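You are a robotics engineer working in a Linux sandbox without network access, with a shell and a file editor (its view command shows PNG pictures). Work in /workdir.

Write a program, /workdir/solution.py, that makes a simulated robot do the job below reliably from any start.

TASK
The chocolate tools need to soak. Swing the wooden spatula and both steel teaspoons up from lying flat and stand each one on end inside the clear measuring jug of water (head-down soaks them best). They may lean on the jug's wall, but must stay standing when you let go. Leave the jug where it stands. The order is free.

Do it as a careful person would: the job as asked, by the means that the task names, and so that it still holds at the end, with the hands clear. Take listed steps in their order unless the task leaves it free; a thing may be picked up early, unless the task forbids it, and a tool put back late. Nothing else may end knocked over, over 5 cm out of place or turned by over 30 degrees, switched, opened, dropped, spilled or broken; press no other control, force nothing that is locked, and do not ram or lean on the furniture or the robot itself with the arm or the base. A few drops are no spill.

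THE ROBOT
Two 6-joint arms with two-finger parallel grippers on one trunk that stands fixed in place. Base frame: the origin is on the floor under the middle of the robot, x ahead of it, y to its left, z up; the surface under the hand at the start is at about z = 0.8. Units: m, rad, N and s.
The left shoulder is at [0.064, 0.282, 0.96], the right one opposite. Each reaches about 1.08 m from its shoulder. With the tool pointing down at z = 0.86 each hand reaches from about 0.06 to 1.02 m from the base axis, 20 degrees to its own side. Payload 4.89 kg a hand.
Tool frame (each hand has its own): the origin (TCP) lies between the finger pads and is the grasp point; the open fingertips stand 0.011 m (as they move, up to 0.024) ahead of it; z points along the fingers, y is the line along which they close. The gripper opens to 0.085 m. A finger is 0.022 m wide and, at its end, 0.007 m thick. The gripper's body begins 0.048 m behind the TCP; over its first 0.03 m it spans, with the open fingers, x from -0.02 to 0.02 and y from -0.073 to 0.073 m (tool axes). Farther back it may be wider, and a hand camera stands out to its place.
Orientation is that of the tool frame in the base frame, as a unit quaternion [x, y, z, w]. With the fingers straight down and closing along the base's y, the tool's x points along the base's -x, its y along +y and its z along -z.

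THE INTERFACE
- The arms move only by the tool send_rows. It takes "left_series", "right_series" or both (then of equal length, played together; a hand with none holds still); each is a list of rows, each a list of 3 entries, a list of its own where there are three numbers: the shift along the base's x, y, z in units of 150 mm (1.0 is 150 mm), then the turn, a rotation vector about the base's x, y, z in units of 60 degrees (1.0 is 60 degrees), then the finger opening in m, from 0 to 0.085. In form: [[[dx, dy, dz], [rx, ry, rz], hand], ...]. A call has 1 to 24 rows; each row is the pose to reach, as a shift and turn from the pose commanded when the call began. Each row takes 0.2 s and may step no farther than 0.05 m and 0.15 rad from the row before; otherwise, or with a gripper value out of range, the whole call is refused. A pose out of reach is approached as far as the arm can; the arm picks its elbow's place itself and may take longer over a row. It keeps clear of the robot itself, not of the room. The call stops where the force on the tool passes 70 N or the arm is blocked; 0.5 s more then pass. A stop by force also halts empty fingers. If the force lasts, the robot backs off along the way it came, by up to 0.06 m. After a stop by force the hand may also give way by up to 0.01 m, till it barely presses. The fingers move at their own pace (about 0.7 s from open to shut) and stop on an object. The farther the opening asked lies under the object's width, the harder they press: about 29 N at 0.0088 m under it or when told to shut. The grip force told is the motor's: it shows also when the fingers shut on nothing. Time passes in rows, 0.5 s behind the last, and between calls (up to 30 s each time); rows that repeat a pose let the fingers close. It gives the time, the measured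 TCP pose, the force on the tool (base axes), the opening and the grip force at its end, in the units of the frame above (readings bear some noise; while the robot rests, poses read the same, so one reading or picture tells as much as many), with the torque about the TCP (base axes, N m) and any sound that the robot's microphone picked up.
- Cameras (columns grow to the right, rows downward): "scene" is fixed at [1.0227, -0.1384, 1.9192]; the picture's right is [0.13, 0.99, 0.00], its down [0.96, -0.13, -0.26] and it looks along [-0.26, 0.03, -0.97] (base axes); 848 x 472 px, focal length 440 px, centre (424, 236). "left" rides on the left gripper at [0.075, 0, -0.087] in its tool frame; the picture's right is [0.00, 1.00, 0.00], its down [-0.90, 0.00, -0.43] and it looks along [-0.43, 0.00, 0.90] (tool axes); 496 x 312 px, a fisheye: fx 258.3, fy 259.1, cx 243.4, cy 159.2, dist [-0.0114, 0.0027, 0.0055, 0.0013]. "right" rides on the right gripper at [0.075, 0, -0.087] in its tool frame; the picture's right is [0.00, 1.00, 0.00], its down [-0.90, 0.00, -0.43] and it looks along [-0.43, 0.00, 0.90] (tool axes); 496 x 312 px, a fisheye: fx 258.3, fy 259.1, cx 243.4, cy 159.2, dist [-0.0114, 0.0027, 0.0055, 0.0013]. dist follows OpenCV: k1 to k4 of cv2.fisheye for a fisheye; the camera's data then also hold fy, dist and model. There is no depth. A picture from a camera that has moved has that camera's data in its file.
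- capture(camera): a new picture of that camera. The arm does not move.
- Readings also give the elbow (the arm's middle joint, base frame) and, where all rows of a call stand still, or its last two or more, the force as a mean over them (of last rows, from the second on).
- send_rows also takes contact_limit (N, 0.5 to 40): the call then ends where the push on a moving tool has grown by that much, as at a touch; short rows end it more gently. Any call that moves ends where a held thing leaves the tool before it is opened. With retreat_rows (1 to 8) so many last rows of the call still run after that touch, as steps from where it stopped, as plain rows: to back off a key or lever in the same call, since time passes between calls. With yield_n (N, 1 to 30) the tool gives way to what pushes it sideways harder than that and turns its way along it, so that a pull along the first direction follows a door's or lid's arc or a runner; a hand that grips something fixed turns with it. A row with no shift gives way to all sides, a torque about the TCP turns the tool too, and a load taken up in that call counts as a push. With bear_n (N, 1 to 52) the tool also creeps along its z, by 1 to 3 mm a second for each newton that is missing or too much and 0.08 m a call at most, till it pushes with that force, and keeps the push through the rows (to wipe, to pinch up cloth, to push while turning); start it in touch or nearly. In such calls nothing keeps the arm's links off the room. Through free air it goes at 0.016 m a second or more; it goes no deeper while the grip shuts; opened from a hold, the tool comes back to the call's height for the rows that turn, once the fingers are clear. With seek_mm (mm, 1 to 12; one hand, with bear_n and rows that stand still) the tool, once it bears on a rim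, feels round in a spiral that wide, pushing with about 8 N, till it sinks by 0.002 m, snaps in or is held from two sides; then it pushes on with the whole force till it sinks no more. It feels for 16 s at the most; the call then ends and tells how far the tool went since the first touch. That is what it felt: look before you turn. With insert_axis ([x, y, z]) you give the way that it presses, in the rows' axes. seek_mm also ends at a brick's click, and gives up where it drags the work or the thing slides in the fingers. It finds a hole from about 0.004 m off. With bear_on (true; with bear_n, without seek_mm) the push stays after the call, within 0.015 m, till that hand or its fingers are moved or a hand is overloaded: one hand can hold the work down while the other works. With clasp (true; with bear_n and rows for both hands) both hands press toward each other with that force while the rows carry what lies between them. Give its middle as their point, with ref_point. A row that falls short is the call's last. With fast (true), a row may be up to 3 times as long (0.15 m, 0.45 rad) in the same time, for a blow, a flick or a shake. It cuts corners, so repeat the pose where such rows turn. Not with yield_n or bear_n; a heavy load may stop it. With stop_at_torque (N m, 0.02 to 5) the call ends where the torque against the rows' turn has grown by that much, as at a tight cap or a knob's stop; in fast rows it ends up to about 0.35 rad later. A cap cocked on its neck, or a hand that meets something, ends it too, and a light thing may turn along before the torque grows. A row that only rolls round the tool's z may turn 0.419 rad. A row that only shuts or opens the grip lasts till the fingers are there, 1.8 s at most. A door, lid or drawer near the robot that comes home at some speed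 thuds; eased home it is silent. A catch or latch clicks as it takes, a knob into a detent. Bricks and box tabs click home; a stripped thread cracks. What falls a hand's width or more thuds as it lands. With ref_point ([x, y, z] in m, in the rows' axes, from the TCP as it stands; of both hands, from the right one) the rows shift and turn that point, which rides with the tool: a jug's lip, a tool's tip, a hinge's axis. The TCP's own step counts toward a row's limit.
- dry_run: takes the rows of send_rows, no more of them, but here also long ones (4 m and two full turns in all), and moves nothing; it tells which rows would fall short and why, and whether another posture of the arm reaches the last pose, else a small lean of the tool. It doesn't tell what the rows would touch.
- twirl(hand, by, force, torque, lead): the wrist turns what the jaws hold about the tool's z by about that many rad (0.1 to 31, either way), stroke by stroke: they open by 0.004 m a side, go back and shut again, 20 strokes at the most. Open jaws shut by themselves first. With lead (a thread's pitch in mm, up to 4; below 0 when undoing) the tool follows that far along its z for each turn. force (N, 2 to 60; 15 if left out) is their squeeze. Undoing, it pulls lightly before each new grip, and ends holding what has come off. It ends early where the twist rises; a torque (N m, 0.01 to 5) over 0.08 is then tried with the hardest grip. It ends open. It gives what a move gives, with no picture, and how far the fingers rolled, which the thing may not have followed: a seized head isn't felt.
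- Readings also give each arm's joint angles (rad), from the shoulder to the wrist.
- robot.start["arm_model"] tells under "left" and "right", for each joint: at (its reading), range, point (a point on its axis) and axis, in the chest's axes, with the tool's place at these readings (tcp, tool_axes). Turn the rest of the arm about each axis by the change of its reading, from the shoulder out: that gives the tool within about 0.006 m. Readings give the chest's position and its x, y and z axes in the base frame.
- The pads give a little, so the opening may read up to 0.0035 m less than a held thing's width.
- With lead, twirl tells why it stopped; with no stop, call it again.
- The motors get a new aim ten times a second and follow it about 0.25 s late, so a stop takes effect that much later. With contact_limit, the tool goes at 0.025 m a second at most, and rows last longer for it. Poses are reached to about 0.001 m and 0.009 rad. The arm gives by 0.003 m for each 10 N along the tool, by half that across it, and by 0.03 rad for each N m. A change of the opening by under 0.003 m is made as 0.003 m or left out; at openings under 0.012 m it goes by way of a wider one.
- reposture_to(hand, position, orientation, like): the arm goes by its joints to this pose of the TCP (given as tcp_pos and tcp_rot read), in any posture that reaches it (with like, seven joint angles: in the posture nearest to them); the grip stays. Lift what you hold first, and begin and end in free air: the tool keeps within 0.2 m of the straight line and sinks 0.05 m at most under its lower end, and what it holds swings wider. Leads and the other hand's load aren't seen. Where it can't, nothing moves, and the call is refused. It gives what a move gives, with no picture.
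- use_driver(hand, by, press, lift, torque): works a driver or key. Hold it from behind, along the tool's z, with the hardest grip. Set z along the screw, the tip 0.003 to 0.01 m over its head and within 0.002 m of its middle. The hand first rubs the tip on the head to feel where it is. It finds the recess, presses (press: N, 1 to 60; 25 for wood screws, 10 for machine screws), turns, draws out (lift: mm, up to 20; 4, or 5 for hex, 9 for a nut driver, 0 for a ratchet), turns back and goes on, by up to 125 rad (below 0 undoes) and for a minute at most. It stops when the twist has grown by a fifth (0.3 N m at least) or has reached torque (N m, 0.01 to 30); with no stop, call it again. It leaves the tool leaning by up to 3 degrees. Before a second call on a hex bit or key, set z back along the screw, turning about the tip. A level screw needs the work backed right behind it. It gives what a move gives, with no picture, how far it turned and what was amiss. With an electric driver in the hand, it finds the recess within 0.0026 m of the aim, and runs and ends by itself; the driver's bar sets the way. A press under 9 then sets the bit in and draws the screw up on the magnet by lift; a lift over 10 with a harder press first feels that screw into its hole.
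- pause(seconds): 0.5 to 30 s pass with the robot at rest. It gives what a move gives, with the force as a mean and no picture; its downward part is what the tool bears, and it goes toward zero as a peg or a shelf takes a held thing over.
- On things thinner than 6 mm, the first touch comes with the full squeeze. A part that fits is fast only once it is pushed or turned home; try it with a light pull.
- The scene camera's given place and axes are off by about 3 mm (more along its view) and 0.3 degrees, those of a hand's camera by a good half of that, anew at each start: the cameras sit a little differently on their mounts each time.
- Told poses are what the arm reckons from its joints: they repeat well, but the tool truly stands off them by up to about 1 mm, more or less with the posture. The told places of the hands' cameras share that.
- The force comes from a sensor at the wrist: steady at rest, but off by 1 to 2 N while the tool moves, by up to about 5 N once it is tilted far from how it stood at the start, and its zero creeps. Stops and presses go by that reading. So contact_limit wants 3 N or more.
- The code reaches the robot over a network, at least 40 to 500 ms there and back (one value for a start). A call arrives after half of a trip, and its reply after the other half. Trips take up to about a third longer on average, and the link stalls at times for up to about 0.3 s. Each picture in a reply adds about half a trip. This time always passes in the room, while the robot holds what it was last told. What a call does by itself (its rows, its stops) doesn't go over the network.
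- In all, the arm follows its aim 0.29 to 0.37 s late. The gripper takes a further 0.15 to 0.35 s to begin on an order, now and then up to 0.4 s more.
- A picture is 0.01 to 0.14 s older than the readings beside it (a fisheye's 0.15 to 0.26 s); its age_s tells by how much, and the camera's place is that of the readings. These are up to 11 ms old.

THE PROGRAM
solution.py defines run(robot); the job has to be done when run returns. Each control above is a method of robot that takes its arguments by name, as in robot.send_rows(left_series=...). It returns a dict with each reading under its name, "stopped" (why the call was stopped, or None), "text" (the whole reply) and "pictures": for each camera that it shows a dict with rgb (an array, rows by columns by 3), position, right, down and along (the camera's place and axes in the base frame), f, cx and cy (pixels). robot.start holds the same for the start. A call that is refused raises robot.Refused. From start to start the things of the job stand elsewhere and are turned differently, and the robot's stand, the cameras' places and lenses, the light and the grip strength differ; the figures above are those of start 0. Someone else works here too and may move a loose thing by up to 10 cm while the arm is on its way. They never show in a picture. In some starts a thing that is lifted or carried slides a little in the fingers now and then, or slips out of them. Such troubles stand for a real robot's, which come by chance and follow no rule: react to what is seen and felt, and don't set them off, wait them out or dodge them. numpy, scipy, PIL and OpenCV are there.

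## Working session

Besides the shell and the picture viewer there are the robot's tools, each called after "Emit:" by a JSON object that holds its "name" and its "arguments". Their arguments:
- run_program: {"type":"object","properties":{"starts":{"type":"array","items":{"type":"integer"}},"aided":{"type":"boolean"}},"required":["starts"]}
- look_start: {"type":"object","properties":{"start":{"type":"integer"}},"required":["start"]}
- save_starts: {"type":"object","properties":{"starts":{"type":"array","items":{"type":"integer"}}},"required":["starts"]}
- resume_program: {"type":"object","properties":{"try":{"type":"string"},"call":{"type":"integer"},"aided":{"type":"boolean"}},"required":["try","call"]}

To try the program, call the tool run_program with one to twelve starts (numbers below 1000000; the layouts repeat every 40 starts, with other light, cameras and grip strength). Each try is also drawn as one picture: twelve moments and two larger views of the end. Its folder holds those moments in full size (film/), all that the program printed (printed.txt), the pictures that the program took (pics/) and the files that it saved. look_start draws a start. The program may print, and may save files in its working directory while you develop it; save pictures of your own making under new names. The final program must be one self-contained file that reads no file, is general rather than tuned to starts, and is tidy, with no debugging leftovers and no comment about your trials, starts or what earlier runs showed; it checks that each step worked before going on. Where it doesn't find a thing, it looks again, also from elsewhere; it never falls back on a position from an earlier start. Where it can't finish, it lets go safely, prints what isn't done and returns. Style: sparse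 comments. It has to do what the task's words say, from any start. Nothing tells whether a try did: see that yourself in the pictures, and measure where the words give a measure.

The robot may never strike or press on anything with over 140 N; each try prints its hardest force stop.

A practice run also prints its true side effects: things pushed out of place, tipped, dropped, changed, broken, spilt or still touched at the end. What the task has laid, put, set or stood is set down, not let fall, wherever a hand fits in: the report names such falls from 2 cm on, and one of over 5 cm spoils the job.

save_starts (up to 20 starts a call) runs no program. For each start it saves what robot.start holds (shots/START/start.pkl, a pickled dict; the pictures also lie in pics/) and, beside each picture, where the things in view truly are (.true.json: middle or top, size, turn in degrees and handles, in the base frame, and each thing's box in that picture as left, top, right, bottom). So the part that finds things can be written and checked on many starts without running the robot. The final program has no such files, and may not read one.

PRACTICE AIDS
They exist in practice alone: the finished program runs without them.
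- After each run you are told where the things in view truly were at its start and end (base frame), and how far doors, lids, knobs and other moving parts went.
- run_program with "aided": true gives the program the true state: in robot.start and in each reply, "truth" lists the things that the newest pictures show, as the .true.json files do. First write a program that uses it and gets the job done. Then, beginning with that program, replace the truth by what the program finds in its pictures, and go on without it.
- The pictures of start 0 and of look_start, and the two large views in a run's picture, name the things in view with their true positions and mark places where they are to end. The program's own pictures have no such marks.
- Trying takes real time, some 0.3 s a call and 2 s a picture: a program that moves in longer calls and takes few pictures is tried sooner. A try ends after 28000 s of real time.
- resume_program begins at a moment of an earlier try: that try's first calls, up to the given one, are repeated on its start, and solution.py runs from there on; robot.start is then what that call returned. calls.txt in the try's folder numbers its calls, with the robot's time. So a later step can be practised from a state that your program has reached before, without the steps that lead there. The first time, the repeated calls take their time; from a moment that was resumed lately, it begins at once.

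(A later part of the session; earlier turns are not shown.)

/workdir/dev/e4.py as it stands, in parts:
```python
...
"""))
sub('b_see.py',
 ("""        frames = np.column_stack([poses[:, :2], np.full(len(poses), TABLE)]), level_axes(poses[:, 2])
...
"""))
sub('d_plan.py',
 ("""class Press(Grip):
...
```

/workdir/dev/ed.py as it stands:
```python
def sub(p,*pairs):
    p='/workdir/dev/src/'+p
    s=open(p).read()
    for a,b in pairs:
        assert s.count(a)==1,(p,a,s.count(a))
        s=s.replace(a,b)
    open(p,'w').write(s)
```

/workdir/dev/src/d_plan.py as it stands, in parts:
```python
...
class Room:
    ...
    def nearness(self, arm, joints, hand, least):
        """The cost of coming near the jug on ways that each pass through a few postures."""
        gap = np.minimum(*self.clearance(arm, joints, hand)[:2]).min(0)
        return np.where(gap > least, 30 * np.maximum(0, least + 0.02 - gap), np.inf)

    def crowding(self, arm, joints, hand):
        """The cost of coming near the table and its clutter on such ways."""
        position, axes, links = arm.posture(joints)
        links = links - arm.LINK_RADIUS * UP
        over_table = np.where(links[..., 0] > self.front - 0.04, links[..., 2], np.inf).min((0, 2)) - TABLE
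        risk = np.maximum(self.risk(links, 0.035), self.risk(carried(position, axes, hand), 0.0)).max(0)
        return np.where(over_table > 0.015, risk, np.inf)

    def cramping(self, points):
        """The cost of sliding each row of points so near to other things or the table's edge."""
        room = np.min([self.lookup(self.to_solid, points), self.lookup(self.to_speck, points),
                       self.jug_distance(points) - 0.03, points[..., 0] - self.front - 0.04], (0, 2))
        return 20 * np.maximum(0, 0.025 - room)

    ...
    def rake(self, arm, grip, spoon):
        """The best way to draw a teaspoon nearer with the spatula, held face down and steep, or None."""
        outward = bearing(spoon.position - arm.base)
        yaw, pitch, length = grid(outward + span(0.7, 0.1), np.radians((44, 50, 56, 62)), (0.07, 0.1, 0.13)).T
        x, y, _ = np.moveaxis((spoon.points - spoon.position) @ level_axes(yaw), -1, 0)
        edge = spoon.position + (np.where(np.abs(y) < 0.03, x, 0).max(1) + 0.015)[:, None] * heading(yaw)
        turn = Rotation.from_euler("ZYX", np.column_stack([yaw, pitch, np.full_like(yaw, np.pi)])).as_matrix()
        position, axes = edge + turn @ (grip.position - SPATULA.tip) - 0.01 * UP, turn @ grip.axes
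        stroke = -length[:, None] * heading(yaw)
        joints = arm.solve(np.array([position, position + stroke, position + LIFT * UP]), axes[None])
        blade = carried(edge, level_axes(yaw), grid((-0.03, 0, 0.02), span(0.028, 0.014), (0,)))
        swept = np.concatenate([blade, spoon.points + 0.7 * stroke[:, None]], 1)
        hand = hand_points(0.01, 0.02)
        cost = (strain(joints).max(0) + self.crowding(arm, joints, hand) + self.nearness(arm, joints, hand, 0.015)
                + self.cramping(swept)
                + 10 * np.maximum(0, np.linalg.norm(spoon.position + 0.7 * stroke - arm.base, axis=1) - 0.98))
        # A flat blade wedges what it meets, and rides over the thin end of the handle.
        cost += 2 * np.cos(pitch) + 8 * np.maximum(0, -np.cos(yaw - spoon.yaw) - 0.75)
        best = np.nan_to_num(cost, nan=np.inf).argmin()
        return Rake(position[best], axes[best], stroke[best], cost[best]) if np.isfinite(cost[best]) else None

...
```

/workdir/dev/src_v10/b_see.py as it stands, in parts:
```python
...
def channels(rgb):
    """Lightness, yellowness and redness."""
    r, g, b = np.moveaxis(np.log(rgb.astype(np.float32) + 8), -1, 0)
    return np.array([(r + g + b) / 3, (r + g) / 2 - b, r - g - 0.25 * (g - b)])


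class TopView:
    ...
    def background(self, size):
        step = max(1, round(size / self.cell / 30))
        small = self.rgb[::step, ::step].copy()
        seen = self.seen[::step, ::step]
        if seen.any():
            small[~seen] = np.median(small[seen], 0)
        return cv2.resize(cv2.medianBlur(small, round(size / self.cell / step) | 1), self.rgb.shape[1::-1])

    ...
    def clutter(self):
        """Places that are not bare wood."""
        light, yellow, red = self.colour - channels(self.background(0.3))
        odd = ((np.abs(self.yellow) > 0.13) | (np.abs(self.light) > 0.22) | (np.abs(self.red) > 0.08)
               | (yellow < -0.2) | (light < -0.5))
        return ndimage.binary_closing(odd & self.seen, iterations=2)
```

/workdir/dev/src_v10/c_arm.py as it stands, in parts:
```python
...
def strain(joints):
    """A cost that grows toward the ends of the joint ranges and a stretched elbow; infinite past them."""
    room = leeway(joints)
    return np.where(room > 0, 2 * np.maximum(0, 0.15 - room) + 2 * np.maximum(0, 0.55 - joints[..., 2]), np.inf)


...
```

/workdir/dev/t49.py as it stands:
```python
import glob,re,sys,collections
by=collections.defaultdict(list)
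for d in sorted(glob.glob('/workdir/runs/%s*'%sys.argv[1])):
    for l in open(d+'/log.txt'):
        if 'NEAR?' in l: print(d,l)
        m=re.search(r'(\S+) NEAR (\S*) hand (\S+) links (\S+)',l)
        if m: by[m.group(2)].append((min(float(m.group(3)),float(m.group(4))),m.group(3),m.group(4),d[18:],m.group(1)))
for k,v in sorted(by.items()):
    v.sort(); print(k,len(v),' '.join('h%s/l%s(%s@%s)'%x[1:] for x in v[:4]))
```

```bash
cd /workdir/dev; grep -H "nowhere\|no clear way\|Backing off" ../runs/02*/printed.txt | cut -c1-220; for r in 026_start160 029_start176 029_start240; do echo == $r; grep -B7 -A3 "nowhere\|no clear way\|Backing off" ../runs/$r/log.txt | cut -c1-190 | head -30; done
```

```text
../runs/023_start22/printed.txt:Backing off: the right hand did not arrive (stopped in row 7 (right hand): the held thing left the tool; the commanded pose is now the measured one)
../runs/026_start160/printed.txt:943 Backing off: the right hand did not arrive (stopped in row 1 (right hand): the held thing left the tool; the commanded pose is now the measured one)
../runs/029_start176/printed.txt:272 Backing off: the left hand did not arrive (stopped in row 4 (left hand): the held thing left the tool; the commanded pose is now the measured one)
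../runs/029_start240/printed.txt:164 Backing off: the right hand did not arrive (stopped in row 21 (right hand): the held thing left the tool; the commanded pose is now the measured one)
== 026_start160
 937.0   rows _forced_next/take/pick_up r 1 [0.7141, -0.4953, 0.822] gap 0.0448 F [-0.4, -1.5, 2.3]  
 938.6   rows _forced_next/take/pick_up r 1 [0.7139, -0.4953, 0.8231] gap 0.0355 F [-0.7, -1.2, 1.9]  
 940.1   rows _forced_next/take/pick_up r 1 [0.7138, -0.4954, 0.8236] gap 0.0118 F [-0.3, -1.2, 2.7]  
 941.5   rows _forced_next/take/pick_up r 3 [0.7139, -0.4955, 0.853] gap 0.0118 F [-1.0, -0.8, 1.6]  
 942.9   rows _forced_next/take/pick_up r 3 [0.7125, -0.4964, 0.9244] gap 0.0033 F [-1.0, -1.5, 1.8]  
 942.9 PRINT Trying again: the spatula has rolled in the fingers
 943.4   rows clear_hands/withdraw/lay_down/go r 2 [0.7125, -0.4964, 0.9244] gap 0.0 F [-1.0, -1.3, 1.3] stopped in row 1 (right hand): the held thing left the tool; the commanded pose is no
 943.4 PRINT Backing off: the right hand did not arrive (stopped in row 1 (right hand): the held thing left the tool; the commanded pose is now the measured one)
 944.8   rows clear_hands r 3 [0.7124, -0.4963, 0.974] gap 0.0 F [-1.3, -0.8, 1.4]  
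 946.3   rows clear_hands/withdraw r 1 [0.7124, -0.4962, 0.9741] gap 0.0159 F [-0.9, -1.0, 0.8]  
 949.9   rows clear_hands/withdraw/park r 14 [0.4838, -0.5991, 1.1803] gap 0.0851 F [-0.5, 0.5, 1.0]  
== 029_start176
 254.2   rows _forced_next/rake_in l 20 [1.0308, 0.1392, 0.9674] gap 0.0117 F [0.6, 0.2, -0.1] TOUCH 
 259.8   rows _forced_next/rake_in l 24 [0.9432, 0.2142, 0.9678] gap 0.0117 F [0.8, 0.2, -0.5]  
 261.2   rows _forced_next/rake_in l 3 [0.932, 0.2237, 0.9673] gap 0.0117 F [1.5, -0.3, 0.4]  
 263.2   rows clear_hands/withdraw l 6 [0.9323, 0.2234, 1.0532] gap 0.0117 F [0.8, -0.2, -0.7]  
 268.8   rows clear_hands/withdraw/lay_down/go l 24 [0.7218, 0.2742, 1.0244] gap 0.0117 F [1.7, -0.5, -0.7]  
 270.5   rows clear_hands/withdraw/lay_down/go l 5 [0.6881, 0.2813, 0.9646] gap 0.0117 F [0.7, -0.5, 0.2]  
 272.0   rows clear_hands/withdraw/lay_down l 4 [0.6889, 0.281, 0.8554] gap 0.0 F [0.5, -0.1, 0.8] stopped in row 4 (left hand): the held thing left the tool; the commanded pose is now the m
 272.0 PRINT Backing off: the left hand did not arrive (stopped in row 4 (left hand): the held thing left the tool; the commanded pose is now the measured one)
 273.4   rows clear_hands l 3 [0.6889, 0.2812, 0.9053] gap 0.0 F [1.0, 0.0, 0.4]  
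 274.7   rows clear_hands/withdraw l 1 [0.6889, 0.2811, 0.9055] gap 0.016 F [1.1, -0.1, -0.1]  
 275.6   rows clear_hands/withdraw l 1 [0.689, 0.2812, 0.9095] gap 0.016 F [1.4, -0.3, -0.2]  
== 029_start240
 140.7   rows _forced_next/rake_in/take/pick_up r 3 [0.6848, 0.3931, 0.9242] gap 0.012 F [0.4, -0.2, -2.3]  
 146.4   rows _forced_next/rake_in/go r 24 [1.0433, -0.2118, 1.0601] gap 0.012 F [-0.1, 0.0, -0.6]  
 147.4   rows _forced_next/rake_in/go r 1 [1.0502, -0.2231, 1.0577] gap 0.012 F [0.4, 0.4, -0.9]  
 152.4   rows _forced_next/rake_in r 21 [1.0498, -0.2233, 0.9575] gap 0.012 F [-0.7, -0.4, 0.2]  
 157.3   rows _forced_next/rake_in r 21 [0.9546, -0.2525, 0.9572] gap 0.0115 F [0.3, -0.1, -0.9]  
 159.5   rows clear_hands/withdraw r 7 [0.9552, -0.2531, 1.0518] gap 0.0115 F [0.2, -0.1, -1.3]  
 164.4   rows clear_hands/withdraw/lay_down/go r 24 [0.7265, 0.2905, 1.0121] gap 0.0 F [0.6, -0.5, -0.5] stopped in row 21 (right hand): the held thing left the tool; the commanded pose is n
 164.4 PRINT Backing off: the right hand did not arrive (stopped in row 21 (right hand): the held thing left the tool; the commanded pose is now the measured one)
 165.9   rows clear_hands r 3 [0.7265, 0.2908, 1.0623] gap 0.0 F [0.1, -0.1, -1.2]  
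 167.2   rows clear_hands/withdraw r 1 [0.7265, 0.2908, 1.0624] gap 0.0161 F [0.1, 0.5, -1.7]  
 172.8   rows clear_hands/withdraw/park r 24 [0.4884, -0.5809, 1.1775] gap 0.0851 F [-0.5, 0.4, 0.1]  
```

```bash
cd /workdir/dev; cat ../runs/0[123]*/log.txt 2>/dev/null | grep "rows.*left the tool" | awk '{print $3}' | sed 's/_forced_next\///' | sort | uniq -c | sort -rn; for f in $(grep -l "rows \S*put_in/\(go\|lower\).*left the tool" ../runs/0[123]*/log.txt); do echo $f; grep -B2 -A7 "rows \S*put_in/\(go\|lower\).*left the tool" $f | cut -c1-260 | grep -v "FIND\|NEAR"; done | head -80
```

```text
     53 pick_up
     36 take/pick_up
     34 pick_up/pinch
     22 put_in/look_at_jug/go
      8 lay_down/go
      7 rake_in/take/pick_up
      5 take/lay_down
      5 lay_down
      4 clear_hands/withdraw/lay_down/go
      3 take/lay_down/go
      2 take/lay_down/set_down
      2 rake_in/go
      1 rake_in/take/lay_down/go
      1 rake_in/take/lay_down
      1 lay_down/set_down
      1 clear_hands/withdraw/lay_down
```

```bash
cd /workdir/dev; python - <<'E'
from ed import sub
sub('b_see.py',('        light, yellow, red = self.colour - channels(self.background(0.3))','        light, yellow, _ = self.colour - channels(self.background(0.3))'))
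sub('d_plan.py',('''        cost = (strain(joints).max(0) + self.crowding(arm, joints, hand) + self.nearness(arm, joints, hand, 0.015)
                + self.cramping(swept)
                + 10 * np.maximum(0, np.linalg.norm(spoon.position + 0.7 * stroke - arm.base, axis=1) - 0.98))
''','''        still_far = np.maximum(0, np.linalg.norm(spoon.position + 0.7 * stroke - arm.base, axis=1) - 0.98)
        cost = (strain(joints).max(0) + self.crowding(arm, joints, hand) + self.nearness(arm, joints, hand, 0.015)
                + self.cramping(swept) + 10 * still_far)
'''))
E
./build.sh
```

```text
1560 ../solution.py
```

Emit:
{"name": "run_program", "arguments": {"starts": [283,284,285,286,287,289,291,293,295,296,298,299], "aided": true}}

```text
start 283: the program ran to its end; ended at 932 s after 558 calls; force stops 0; side effects: none; picture: runs/034_start283/film.png
truly, at the start (base frame, m): stirring spoon middle [0.85, 0.317, 0.807], turned -54.0 degrees; measuring jug middle [0.746, -0.274, 0.872], turned 82.0 degrees; teaspoon middle [1.05, -0.157, 0.807], turned -33.0 degrees; wooden spatula middle [0.622, 0.422, 0.806], turned -86.0 degrees
truly, at the end (base frame, m): stirring spoon middle [0.72, -0.26, 0.872], turned -47.0 degrees; measuring jug middle [0.746, -0.274, 0.872], turned 82.0 degrees; teaspoon middle [0.78, -0.284, 0.872], turned -176.0 degrees; wooden spatula middle [0.712, -0.33, 0.95], turned 56.0 degrees
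truly, parts that move: ink pad lid turns from 0 (shut) to 178 (open) degrees: 178 at the start, 178 to 178 on the way, 178 at the end
104 Trying again: missed the teaspoon
154 Trying again: missed the teaspoon
206 Trying again: the right hand did not arrive (stopped in row 3 (right hand): the held thing left the tool; the commanded pose is now the measured one)
297 Trying again: the teaspoon has rolled in the fingers
352 Trying again: the teaspoon has rolled in the fingers
467 Trying again: the teaspoon has rolled in the fingers
540 Trying again: the teaspoon has rolled in the fingers
932 The spatula and both teaspoons stand in the jug.

start 284: the program ran to its end; ended at 251 s after 142 calls; force stops 0; side effects: none; picture: runs/034_start284/film.png
truly, at the start (base frame, m): stirring spoon middle [0.835, 0.155, 0.807], turned -39.0 degrees; measuring jug middle [0.689, -0.153, 0.872], turned -140.0 degrees; teaspoon middle [0.994, -0.214, 0.807], turned 32.0 degrees; wooden spatula middle [0.667, 0.146, 0.806], turned -75.0 degrees
truly, at the end (base frame, m): stirring spoon middle [0.73, -0.163, 0.872], turned 153.0 degrees; measuring jug middle [0.689, -0.154, 0.872], turned -140.0 degrees; teaspoon middle [0.7, -0.108, 0.872], turned -89.0 degrees; wooden spatula middle [0.658, -0.174, 0.951], turned 38.0 degrees
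238 Backing off: no clear way for the left arm
250 The spatula and both teaspoons stand in the jug.

start 285: the program ran to its end; ended at 402 s after 250 calls; force stops 0; side effects: none; picture: runs/034_start285/film.png
truly, at the start (base frame, m): stirring spoon middle [0.979, 0.176, 0.807], turned -165.0 degrees; measuring jug middle [0.816, -0.284, 0.872], turned -74.0 degrees; teaspoon middle [0.964, -0.135, 0.807], turned 166.0 degrees; wooden spatula middle [0.679, 0.247, 0.806], turned 93.0 degrees
truly, at the end (base frame, m): stirring spoon middle [0.848, -0.266, 0.872], turned 172.0 degrees; measuring jug middle [0.817, -0.282, 0.872], turned -74.0 degrees; teaspoon middle [0.806, -0.304, 0.872], turned 76.0 degrees; wooden spatula middle [0.774, -0.233, 0.951], turned -34.0 degrees
190 Trying again: the fingers did not meet the table
402 The spatula and both teaspoons stand in the jug.

start 286: the program ran to its end; ended at 398 s after 236 calls; force stops 0; side effects: none; picture: runs/034_start286/film.png
truly, at the start (base frame, m): stirring spoon middle [0.991, 0.155, 0.807], turned -40.0 degrees; measuring jug middle [0.623, -0.173, 0.872], turned 141.0 degrees; teaspoon middle [1.029, -0.149, 0.807], turned 13.0 degrees; wooden spatula middle [0.569, 0.102, 0.806], turned -90.0 degrees
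truly, at the end (base frame, m): stirring spoon middle [0.622, -0.217, 0.872], turned 71.0 degrees; measuring jug middle [0.623, -0.173, 0.872], turned 141.0 degrees; teaspoon middle [0.67, -0.18, 0.872], turned -165.0 degrees; wooden spatula middle [0.599, -0.145, 0.951], turned -40.0 degrees
truly, parts that move: ink pad lid turns from 0 (shut) to 178 (open) degrees: 178 at the start, 178 to 178 on the way, 178 at the end
44 Trying again: the right hand did not arrive (stopped in row 3 (right hand): the held thing left the tool; the commanded pose is now the measured one)
251 Trying again: the left hand did not arrive (stopped in row 3 (left hand): the held thing left the tool; the commanded pose is now the measured one)
397 The spatula and both teaspoons stand in the jug.

start 287: the program ran to its end; ended at 335 s after 204 calls; force stops 0; side effects: none; picture: runs/034_start287/film.png
truly, at the start (base frame, m): stirring spoon middle [0.932, 0.118, 0.807], turned 15.0 degrees; measuring jug middle [0.732, -0.101, 0.872], turned 89.0 degrees; teaspoon middle [0.902, -0.216, 0.807], turned -12.0 degrees; wooden spatula middle [0.676, 0.17, 0.806], turned -54.0 degrees
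truly, at the end (base frame, m): stirring spoon middle [0.763, -0.132, 0.872], turned 152.0 degrees; measuring jug middle [0.732, -0.101, 0.872], turned 89.0 degrees; teaspoon middle [0.731, -0.079, 0.872], turned -96.0 degrees; wooden spatula middle [0.687, -0.14, 0.95], turned 37.0 degrees
324 Backing off: no clear way for the left arm
335 The spatula and both teaspoons stand in the jug.

start 289: the program ran to its end; ended at 720 s after 464 calls; force stops 0; side effects: none; picture: runs/034_start289/film.png
truly, at the start (base frame, m): stirring spoon middle [1.031, 0.115, 0.807], turned 173.0 degrees; measuring jug middle [0.79, -0.107, 0.872], turned -49.0 degrees; teaspoon middle [0.963, -0.218, 0.807], turned -131.0 degrees; wooden spatula middle [0.727, 0.245, 0.806], turned -69.0 degrees
truly, at the end (base frame, m): stirring spoon middle [0.815, -0.088, 0.872], turned -166.0 degrees; measuring jug middle [0.79, -0.107, 0.872], turned -49.0 degrees; teaspoon middle [0.781, -0.132, 0.872], turned 77.0 degrees; wooden spatula middle [0.731, -0.077, 0.951], turned -21.0 degrees
46 Trying again: the left hand did not arrive (stopped in row 3 (left hand): the held thing left the tool; the commanded pose is now the measured one)
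332 Trying again: the teaspoon has rolled in the fingers
416 Trying again: the teaspoon has rolled in the fingers
476 Trying again: the left hand did not arrive (stopped in row 3 (left hand): the held thing left the tool; the commanded pose is now the measured one)
531 Trying again: the teaspoon has rolled in the fingers
720 The spatula and both teaspoons stand in the jug.

start 291: the program ran to its end; ended at 279 s after 167 calls; force stops 0; side effects: none; picture: runs/034_start291/film.png
truly, at the start (base frame, m): stirring spoon middle [0.957, 0.087, 0.807], turned -40.0 degrees; measuring jug middle [0.734, -0.133, 0.872], turned -112.0 degrees; teaspoon middle [0.957, -0.196, 0.807], turned 162.0 degrees; wooden spatula middle [0.732, 0.19, 0.806], turned 51.0 degrees
truly, at the end (base frame, m): stirring spoon middle [0.771, -0.136, 0.872], turned 151.0 degrees; measuring jug middle [0.734, -0.133, 0.872], turned -112.0 degrees; teaspoon middle [0.727, -0.085, 0.872], turned -74.0 degrees; wooden spatula middle [0.702, -0.154, 0.951], turned 50.0 degrees
278 The spatula and both teaspoons stand in the jug.

start 293: the program ran to its end; ended at 273 s after 169 calls; force stops 0; side effects: none; picture: runs/034_start293/film.png
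truly, at the start (base frame, m): stirring spoon middle [0.868, 0.117, 0.807], turned -51.0 degrees; measuring jug middle [0.653, -0.205, 0.872], turned -50.0 degrees; teaspoon middle [1.109, -0.274, 0.807], turned -162.0 degrees; wooden spatula middle [0.711, 0.174, 0.806], turned -74.0 degrees
truly, at the end (base frame, m): stirring spoon middle [0.669, -0.218, 0.872], turned 127.0 degrees; measuring jug middle [0.653, -0.205, 0.872], turned -50.0 degrees; teaspoon middle [0.648, -0.159, 0.872], turned -95.0 degrees; wooden spatula middle [0.593, -0.194, 0.951], turned 2.0 degrees
truly, parts that move: ink pad lid turns from 0 (shut) to 178 (open) degrees: 178 at the start, 178 to 178 on the way, 178 at the end
273 The spatula and both teaspoons stand in the jug.

start 295: the program ran to its end; ended at 334 s after 224 calls; force stops 0; side effects: none; picture: runs/034_start295/film.png
truly, at the start (base frame, m): stirring spoon middle [0.82, 0.155, 0.807], turned -111.0 degrees; measuring jug middle [0.667, -0.16, 0.872], turned 61.0 degrees; teaspoon middle [0.999, -0.157, 0.807], turned -176.0 degrees; wooden spatula middle [0.589, 0.139, 0.806], turned 111.0 degrees
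truly, at the end (base frame, m): stirring spoon middle [0.643, -0.141, 0.872], turned -62.0 degrees; measuring jug middle [0.667, -0.16, 0.872], turned 61.0 degrees; teaspoon middle [0.696, -0.174, 0.872], turned 167.0 degrees; wooden spatula middle [0.659, -0.226, 0.951], turned 91.0 degrees
36 Trying again: the right hand did not arrive (stopped in row 2 (right hand): the held thing left the tool; the commanded pose is now the measured one)
334 The spatula and both teaspoons stand in the jug.

start 296: the program ran to its end; ended at 314 s after 176 calls; force stops 0; side effects: none; picture: runs/034_start296/film.png
truly, at the start (base frame, m): stirring spoon middle [1.084, 0.099, 0.807], turned -173.0 degrees; measuring jug middle [0.732, -0.158, 0.872], turned 1.0 degrees; teaspoon middle [0.923, -0.26, 0.807], turned 30.0 degrees; wooden spatula middle [0.729, 0.096, 0.806], turned 127.0 degrees
truly, at the end (base frame, m): stirring spoon middle [0.749, -0.174, 0.872], turned 164.0 degrees; measuring jug middle [0.732, -0.158, 0.872], turned 1.0 degrees; teaspoon middle [0.717, -0.124, 0.872], turned -92.0 degrees; wooden spatula middle [0.679, -0.194, 0.95], turned 47.0 degrees
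313 The spatula and both teaspoons stand in the jug.

start 298: the program ran to its end; ended at 598 s after 345 calls; force stops 0; side effects: none; picture: runs/034_start298/film.png
truly, at the start (base frame, m): stirring spoon middle [0.904, 0.18, 0.807], turned 14.0 degrees; measuring jug middle [0.642, -0.119, 0.872], turned 112.0 degrees; teaspoon middle [0.95, -0.096, 0.807], turned 21.0 degrees; wooden spatula middle [0.67, 0.165, 0.806], turned -107.0 degrees
truly, at the end (base frame, m): stirring spoon middle [0.679, -0.148, 0.872], turned 160.0 degrees; measuring jug middle [0.642, -0.119, 0.872], turned 112.0 degrees; teaspoon middle [0.648, -0.098, 0.871], turned -82.0 degrees; wooden spatula middle [0.598, -0.141, 0.951], turned 11.0 degrees
49 Trying again: missed the teaspoon
97 Trying again: the left hand did not arrive (stopped in row 3 (left hand): the held thing left the tool; the commanded pose is now the measured one)
185 Trying again: the right hand did not arrive (stopped in row 3 (right hand): the held thing left the tool; the commanded pose is now the measured one)
221 Trying again: the right hand did not arrive (stopped in row 3 (right hand): the held thing left the tool; the commanded pose is now the measured one)
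381 Trying again: the right hand did not arrive (stopped in row 3 (right hand): the held thing left the tool; the commanded pose is now the measured one)
432 Trying again: the teaspoon has rolled in the fingers
597 The spatula and both teaspoons stand in the jug.

start 299: the program ran to its end; ended at 350 s after 224 calls; force stops 0; side effects: none; picture: runs/034_start299/film.png
truly, at the start (base frame, m): stirring spoon middle [0.883, 0.166, 0.807], turned 175.0 degrees; measuring jug middle [0.731, -0.095, 0.872], turned -124.0 degrees; teaspoon middle [1.052, -0.113, 0.807], turned 176.0 degrees; wooden spatula middle [0.731, 0.353, 0.806], turned 1.0 degrees
truly, at the end (base frame, m): stirring spoon middle [0.77, -0.102, 0.872], turned 143.0 degrees; measuring jug middle [0.731, -0.095, 0.872], turned -124.0 degrees; teaspoon middle [0.733, -0.048, 0.872], turned -78.0 degrees; wooden spatula middle [0.695, -0.11, 0.949], turned 35.0 degrees
350 The spatula and both teaspoons stand in the jug.
```

```bash
cd /workdir/dev; python t49.py 034; for s in 284 287; do grep -B9 -A6 "Backing off" ../runs/034_start$s/log.txt | cut -c1-200; echo; done; grep -B16 -A6 "did not meet" ../runs/034_start285/log.txt | cut -c1-230
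```

```text
clear_hands 2 h18/l57(start284@238.5) h19/l57(start287@324.1)
clear_hands/withdraw 3 h110/l18(start283@104.1) h151/l19(start283@47.8) h134/l20(start283@154.3)
clear_hands/withdraw/park 3 h8/l61(start284@241.2) h12/l60(start287@326.5) h85/l20(start283@50.3)
clear_hands/withdraw/rise 6 h6/l22(start289@416.3) h9/l25(start289@332.5) h42/l11(start285@190.3) h110/l19(start283@106.0)
put_in/let_go 108 h-17/l-9(start298@587.4) h-16/l-8(start285@392.8) h-16/l-9(start289@711.6) h-15/l-6(start296@304.0)
put_in/lower 76 h-1/l11(start289@410.5) h-1/l95(start283@916.2) h-0/l11(start289@327.0) h0/l12(start286@151.9)
take/drag 4 h136/l13(start283@35.4) h158/l20(start283@41.9) h179/l20(start283@36.9) h180/l21(start283@37.9)
take/drag/rise 1 h151/l16(start283@45.5)
take/pick_up 22 h41/l0(start285@186.1) h112/l4(start283@90.9) h107/l8(start283@196.8) h107/l9(start283@241.7)
 230.9 PIC 15 left put_in/lower L[0.73, -0.163, 0.872] y153 t78 z[0.802, 0.942] J[0.689, -0.154, 0.872] y-140 t0 z[0.8, 0.945] R[0.7, -0.108, 0.872] y-89 t79 z[0.802, 0.942] W[0.659, -0.17, 0.951] y32
 230.9 NEAR put_in/let_go hand 4 links 97
 232.7   rows put_in/let_go l 1 [0.6377, -0.1827, 0.9943] gap 0.012 F [0.5, -2.6, -0.4]  
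 232.7 NEAR put_in/let_go hand 4 links 97
 234.3   rows put_in/let_go l 1 [0.6377, -0.1827, 0.9943] gap 0.0456 F [0.3, -3.1, -0.6]  
 234.3 NEAR put_in/let_go hand -13 links -8
 237.1   rows put_in/let_go l 7 [0.5607, -0.2277, 1.0453] gap 0.0456 F [0.7, -2.8, -1.3]  
 238.5 PIC 16 left put_in/let_go L[0.73, -0.163, 0.872] y153 t78 z[0.802, 0.942] J[0.689, -0.154, 0.872] y-140 t0 z[0.8, 0.945] R[0.7, -0.108, 0.872] y-89 t79 z[0.802, 0.942] W[0.658, -0.174, 0.951] y
 238.5 FIND_STANDING [3.735, 0.937] 0.0s
 238.5 PRINT Backing off: no clear way for the left arm
 238.5 NEAR clear_hands hand 18 links 57
 241.2   rows clear_hands l 3 [0.5601, -0.2276, 1.0943] gap 0.0456 F [0.5, -3.0, -0.8]  
 241.2 NEAR clear_hands/withdraw/park hand 8 links 61
 247.5   rows clear_hands/withdraw/park l 24 [0.342, 0.4681, 1.282] gap 0.0456 F [0.5, -0.2, -0.4]  
 250.0   rows clear_hands/withdraw/park l 6 [0.4847, 0.599, 1.1799] gap 0.0456 F [-0.3, 0.0, -0.5]  
 250.0 PRINT The spatula and both teaspoons stand in the jug.

 317.0 PIC 18 left put_in/lower L[0.763, -0.132, 0.872] y152 t78 z[0.802, 0.942] J[0.732, -0.101, 0.872] y89 t0 z[0.8, 0.945] R[0.731, -0.079, 0.872] y-97 t78 z[0.802, 0.942] W[0.693, -0.137, 0.951] y
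 317.0 NEAR put_in/let_go hand 5 links 113
 318.6   rows put_in/let_go l 1 [0.6712, -0.1506, 0.9942] gap 0.0115 F [2.0, 3.8, -0.8]  
 318.6 NEAR put_in/let_go hand 5 links 113
 320.3   rows put_in/let_go l 1 [0.6712, -0.1506, 0.9942] gap 0.0448 F [2.1, 3.8, -1.1]  
 320.3 NEAR put_in/let_go hand -14 links -9
 322.8   rows put_in/let_go l 7 [0.5935, -0.1954, 1.0446] gap 0.0448 F [2.4, 4.1, -1.1]  
 324.1 PIC 19 left put_in/let_go L[0.763, -0.132, 0.872] y152 t78 z[0.802, 0.942] J[0.732, -0.101, 0.872] y89 t0 z[0.8, 0.945] R[0.731, -0.079, 0.872] y-96 t78 z[0.802, 0.942] W[0.687, -0.14, 0.95] y3
 324.1 FIND_STANDING [3.629, 0.983] 0.0s
 324.1 PRINT Backing off: no clear way for the left arm
 324.1 NEAR clear_hands hand 19 links 57
 326.5   rows clear_hands l 3 [0.5935, -0.1952, 1.094] gap 0.0448 F [1.9, 3.9, -1.8]  
 326.5 NEAR clear_hands/withdraw/park hand 12 links 60
 332.5   rows clear_hands/withdraw/park l 24 [0.344, 0.4708, 1.2795] gap 0.0448 F [0.6, -0.2, -0.9]  
 334.9   rows clear_hands/withdraw/park l 6 [0.4842, 0.5999, 1.1801] gap 0.0448 F [-0.2, -0.3, -0.5]  
 334.9 PRINT The spatula and both teaspoons stand in the jug.

 164.3   rows clear_hands/withdraw/park r 13 [0.4839, -0.5987, 1.179] gap 0.0852 F [0.1, -0.3, -0.1]  
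 165.4 PIC 10 scene survey L[0.847, -0.268, 0.872] y173 t78 z[0.801, 0.942] J[0.816, -0.284, 0.872] y-74 t0 z[0.8, 0.945] R[0.926, -0.11, 0.807] y165 t18 z[0.796, 0.819] W[0.679, 0.247, 0.806] y93 t0 z[0.8, 0.811]
 165.4 FIND_JUG jug(0.812 -0.269 y285 s0.48) 0.1s
 165.4 FIND_TOOLS [spatula(0.676 0.252 y92 s0.68), spatula(0.622 -0.191 y-97 s0.31), spatula(0.672 0.218 y-87 s0.30), spatula(1.042 0.433 y-149 s0.29)] 1.8s
 165.4 FIND_TOOLS [teaspoon(0.926 -0.109 y163 s0.83), teaspoon(0.677 0.170 y-84 s0.52), teaspoon(0.539 0.162 y142 s0.45), teaspoon(0.675 0.210 y89 s0.44)] 2.4s
 165.4 SURVEY teaspoon(0.926 -0.109 y163 s0.83) 7.6s
 165.4 PLAN [Grip(right u0.003 tilt25 rev1 skew50 c1.73), teaspoon(0.712 -0.040 y80 s1.00)] 4.5s
 179.3   rows take/hover_over/go r 19 [0.9217, -0.1082, 0.9276] gap 0.0852 F [-1.1, -1.2, -0.8]  
 180.4 PIC 11 right take/hover_over L[0.847, -0.268, 0.872] y173 t78 z[0.801, 0.942] J[0.816, -0.284, 0.872] y-74 t0 z[0.8, 0.945] R[0.926, -0.11, 0.807] y165 t18 z[0.796, 0.819] W[0.679, 0.247, 0.806] y93 t0 z[0.8, 0.811]
 180.4 FIND_TOOLS [teaspoon(0.923 -0.110 y165 s0.85), teaspoon(0.834 -0.082 y-20 s0.36), teaspoon(1.092 0.022 y-99 s0.32), teaspoon(1.046 0.072 y-153 s0.32)] 1.6s
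 180.4 SPOT_AGAIN teaspoon(0.923 -0.110 y165 s0.85) 1.6s
 183.5   rows take/pick_up r 1 [0.9222, -0.1084, 0.9276] gap 0.0711 F [-1.2, -1.0, -0.9]  
 184.8   rows take/pick_up r 2 [0.9201, -0.1099, 0.8762] gap 0.0711 F [-0.8, -0.8, -0.6]  
 186.1   rows take/pick_up r 2 [0.9225, -0.1073, 0.8447] gap 0.0711 F [-1.3, -0.9, -0.4]  
 186.1 NEAR take/pick_up hand 41 links 0
 190.3   rows take/pick_up r 17 [0.9258, -0.1086, 0.8255] gap 0.0711 F [-0.8, -0.7, -0.8]  
 190.3 PRINT Trying again: the fingers did not meet the table
 190.3 NEAR clear_hands/withdraw/rise hand 42 links 11
 192.4   rows clear_hands/withdraw/rise r 6 [0.9319, -0.0858, 0.8903] gap 0.0711 F [-1.2, -0.8, -1.2]  
 197.5   rows clear_hands/withdraw/park r 21 [0.4837, -0.5991, 1.1801] gap 0.0711 F [-0.2, 0.2, 0.2]  
 198.6 PIC 12 scene survey L[0.848, -0.266, 0.872] y172 t78 z[0.801, 0.942] J[0.817, -0.282, 0.872] y-74 t0 z[0.8, 0.945] R[0.926, -0.11, 0.807] y165 t18 z[0.796, 0.819] W[0.679, 0.247, 0.806] y93 t0 z[0.8, 0.811]
 198.6 FIND_JUG jug(0.814 -0.267 y285 s0.48) 0.1s
 198.6 FIND_TOOLS [spatula(0.677 0.251 y92 s0.68), spatula(0.622 -0.191 y-97 s0.31), spatula(0.674 0.219 y-89 s0.30), spatula(1.042 0.435 y-148 s0.30)] 2.0s
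```

```bash
cd /workdir/dev; grep "PLAN\|PRINT\|SPOT\|SURVEY\|/lower.*gap\|FIND_STAND" ../runs/034_start283/log.txt | cut -c1-150 | uniq -w 60
```

```text
   9.0 SURVEY teaspoon(1.051 -0.154 y-33 s0.79) 26.2s
   9.0 PLAN [Hook(right u0.046 tilt56 rev0 skew84 c1.89) beside 0.000, teaspoon(1.026 -0.197 y-33 s1.00)] 7.0s
  31.2 SPOT_AGAIN teaspoon(1.049 -0.163 y-35 s0.68) 8.0s
  56.4 SURVEY teaspoon(1.049 -0.161 y-40 s0.80) 11.6s
  56.4 PLAN [Grip(right u-0.042 tilt-25 rev1 skew40 c3.67), teaspoon(0.732 -0.040 y0 s1.00)] 5.5s
  76.1 SPOT_AGAIN teaspoon(1.054 -0.164 y-42 s0.69) 2.5s
  76.1 PLAN [Grip(right u-0.054 tilt-25 rev1 skew40 c4.91), teaspoon(0.732 -0.040 y0 s1.00)] 3.3s
  84.0 SPOT_AGAIN teaspoon(1.054 -0.164 y-42 s0.67) 2.2s
 104.1 PRINT Trying again: missed the teaspoon
 114.5 SURVEY teaspoon(1.062 -0.141 y-20 s0.81) 11.5s
 114.5 PLAN [Grip(right u-0.054 tilt25 rev0 skew20 c4.34), teaspoon(0.732 -0.080 y0 s1.00)] 10.8s
 139.3 SPOT_AGAIN teaspoon(1.057 -0.146 y-20 s0.78) 2.3s
 154.3 PRINT Trying again: missed the teaspoon
 168.9 SURVEY teaspoon(1.064 -0.134 y-9 s0.80) 9.8s
 168.9 PLAN [Grip(right u-0.054 tilt-25 rev1 skew20 c4.54), teaspoon(0.732 -0.080 y0 s1.00)] 3.7s
 190.8 SPOT_AGAIN teaspoon(1.067 -0.136 y-10 s0.76) 2.2s
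 206.2 PRINT Trying again: the right hand did not arrive (stopped in row 3 (right hand): the held thing left the tool; the commanded pose is now the m
 215.8 SURVEY teaspoon(1.065 -0.122 y2 s0.79) 7.9s
 215.8 PLAN [Grip(right u-0.054 tilt-25 rev1 skew10 c4.42), teaspoon(0.732 -0.080 y0 s1.00)] 2.4s
 234.8 SPOT_AGAIN teaspoon(1.068 -0.124 y2 s0.74) 2.4s
 264.9 PLAN [Grip(right u-0.033 tilt56 rev0 skew0 c0.07), None] 0.0s
 275.4 SPOT_AGAIN teaspoon(0.719 -0.098 y-14 s0.71) 2.2s
 275.4 PLAN [Grip(right u-0.033 tilt51 rev0 skew0 c0.03), None] 0.0s
 280.8 SPOT_AGAIN teaspoon(0.720 -0.098 y-14 s0.71) 2.0s
 296.8 PRINT Trying again: the teaspoon has rolled in the fingers
 318.8 SURVEY teaspoon(0.724 -0.076 y3 s0.79) 7.2s
 318.8 PLAN [Grip(right u-0.033 tilt56 rev0 skew0 c0.15), None] 0.0s
 335.8 SPOT_AGAIN teaspoon(0.719 -0.082 y3 s0.76) 2.0s
 352.1 PRINT Trying again: the teaspoon has rolled in the fingers
 374.2 SURVEY teaspoon(0.721 -0.063 y17 s0.77) 8.0s
 374.2 PLAN [Grip(left u-0.003 tilt0 rev0 skew0 c0.04), teaspoon(0.732 0.040 y0 s1.00)] 1.7s
 391.6 SPOT_AGAIN teaspoon(0.724 -0.066 y17 s0.73) 1.7s
 420.0 PLAN [Grip(right u-0.033 tilt56 rev0 skew0 c0.00), None] 0.0s
 441.1 SPOT_AGAIN teaspoon(0.724 0.038 y1 s0.73) 2.2s
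 466.6 PRINT Trying again: the teaspoon has rolled in the fingers
 495.8 SURVEY teaspoon(0.726 0.058 y14 s0.79) 9.0s
 495.8 PLAN [Grip(right u-0.033 tilt56 rev0 skew0 c0.20), None] 0.0s
 513.9 SPOT_AGAIN teaspoon(0.719 0.051 y14 s0.71) 1.7s
 539.6 PRINT Trying again: the teaspoon has rolled in the fingers
 568.9 SURVEY teaspoon(0.715 0.078 y28 s0.76) 10.5s
 568.9 PLAN [Grip(left u-0.003 tilt0 rev0 skew0 c0.04), teaspoon(0.732 -0.040 y0 s1.00)] 2.5s
 589.6 SPOT_AGAIN teaspoon(0.720 0.075 y28 s0.76) 2.3s
 619.2 PLAN [Grip(right u-0.033 tilt56 rev0 skew0 c0.00), None] 0.0s
 640.1 SPOT_AGAIN teaspoon(0.724 -0.042 y-1 s0.70) 2.3s
 675.0   rows put_in/lower r 8 [0.7669, -0.286, 0.9412] gap 0.0085 F [2.8, 1.1, 2.6]  
 677.9   rows put_in/lower r 10 [0.7664, -0.2861, 0.9283] gap 0.0085 F [2.0, -0.2, 3.0]  
 689.9 FIND_STANDING [0.101, 0.634] 0.0s
 694.6 SURVEY teaspoon(0.850 0.322 y-54 s0.70) 7.9s
 694.6 PLAN [Grip(left u-0.003 tilt0 rev0 skew0 c0.04), teaspoon(0.732 0.280 y80 s1.00)] 1.3s
 707.9 SPOT_AGAIN teaspoon(0.851 0.314 y-54 s0.75) 1.5s
 743.8 PLAN [Grip(right u-0.033 tilt56 rev0 skew0 c0.00), None] 0.0s
 756.5 SPOT_AGAIN teaspoon(0.733 0.273 y81 s0.72) 1.6s
 792.8   rows put_in/lower r 8 [0.7297, -0.2725, 0.9387] gap 0.0085 F [-0.8, 0.0, -0.5]  
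 795.7   rows put_in/lower r 10 [0.7298, -0.2725, 0.9276] gap 0.0085 F [-0.4, 0.3, 0.1]  
 808.0 FIND_STANDING [2.262, 0.826] 0.0s
 817.1 SURVEY spatula(0.622 0.428 y-87 s0.65) 5.5s
 817.1 PLAN [Grip(left u0.030 tilt0 rev0 skew0 c0.15), spatula(0.732 0.360 y80 s1.00)] 1.4s
 827.9 SPOT_AGAIN spatula(0.622 0.421 y-87 s0.64) 1.8s
 864.7 PLAN [Grip(right u-0.035 tilt50 rev0 skew0 c0.00), None] 0.0s
 880.6 SPOT_AGAIN spatula(0.732 0.355 y79 s0.71) 1.3s
 916.2   rows put_in/lower r 8 [0.7009, -0.3384, 1.0119] gap 0.0121 F [0.6, -0.6, 3.7]  
 919.6   rows put_in/lower r 24 [0.7008, -0.3385, 0.9996] gap 0.0121 F [0.3, -0.4, 4.8] TOUCH 
 927.2 FIND_STANDING [4.071, 0.958] 0.0s
 931.9 PRINT The spatula and both teaspoons stand in the jug.
```

```bash
cd /workdir; ls; ls dev dev/src; wc -l dev/src/*; cat dev/build.sh; ls runs | tail -20
```

```text
__pycache__
dev
pics
runs
shots
solution.py
start0
dev:
build.sh
cam.py
cand0.pkl
cand1.pkl
data.py
dbg.py
e1.py
e2.py
e3.py
e4.py
ed.py
evalplan.py
evalsee.py
feat.pkl
featview.py
fit_held.py
fit_lean.py
fit_lean2.py
h0.pkl
h1.pkl
held.pkl
held_data.py
inhand.py
kin.py
lib.py
m0.png
m12.png
m16.png
m4.png
m8.png
mont.py
n1.txt
n2.txt
o1
p1.txt
p1o.txt
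p2.txt
p2o.txt
p_after.txt
p_before.txt
r0.pkl
r1.pkl
sheet.py
show.py
src
src_v1
src_v10
src_v2
src_v3
src_v4
src_v5
src_v6
src_v7
src_v8
src_v9
story.py
t1.py
t10.py
t11.py
t12.py
t13.py
t14.py
t15.py
t16.py
t17.py
t18.py
t19.py
t2.py
t20.py
t21.py
t22.py
t23.py
t24.py
t25.py
t26.py
t27.py
t28.py
t29.py
t3.py
t30.py
t31.py
t32.py
t33.py
t34.py
t35.py
t36.py
t37.py
t38.py
t38s.py
t39.py
t4.py
t40.py
t41.py
t42.py
t43.py
t44.py
t45.py
t46.py
t47.py
t48.py
t49.py
t5.py
t50.py
t6.py
t7.py
t8.py
t9.py
tops.py
z.png
z2.png
zoom.py
zz_force.py
zz_force2.py

dev/src:
a_head.py
b_see.py
c_arm.py
d_plan.py
e_job.py
z_debug.py
  149 dev/src/a_head.py
  280 dev/src/b_see.py
  203 dev/src/c_arm.py
  406 dev/src/d_plan.py
  378 dev/src/e_job.py
  144 dev/src/z_debug.py
 1560 total
#!/bin/bash
cd /workdir/dev
if [ "$1" = final ]; then cat src/[a-y]_*.py > ../solution.py; else cat src/[a-z]_*.py > ../solution.py; fi
python -m py_compile ../solution.py && wc -l ../solution.py
033_start62
033_start63
033_start64
033_start65
033_start66
033_start67
033_start68
033_start69
034_start283
034_start284
034_start285
034_start286
034_start287
034_start289
034_start291
034_start293
034_start295
034_start296
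034_start298
034_start299
```

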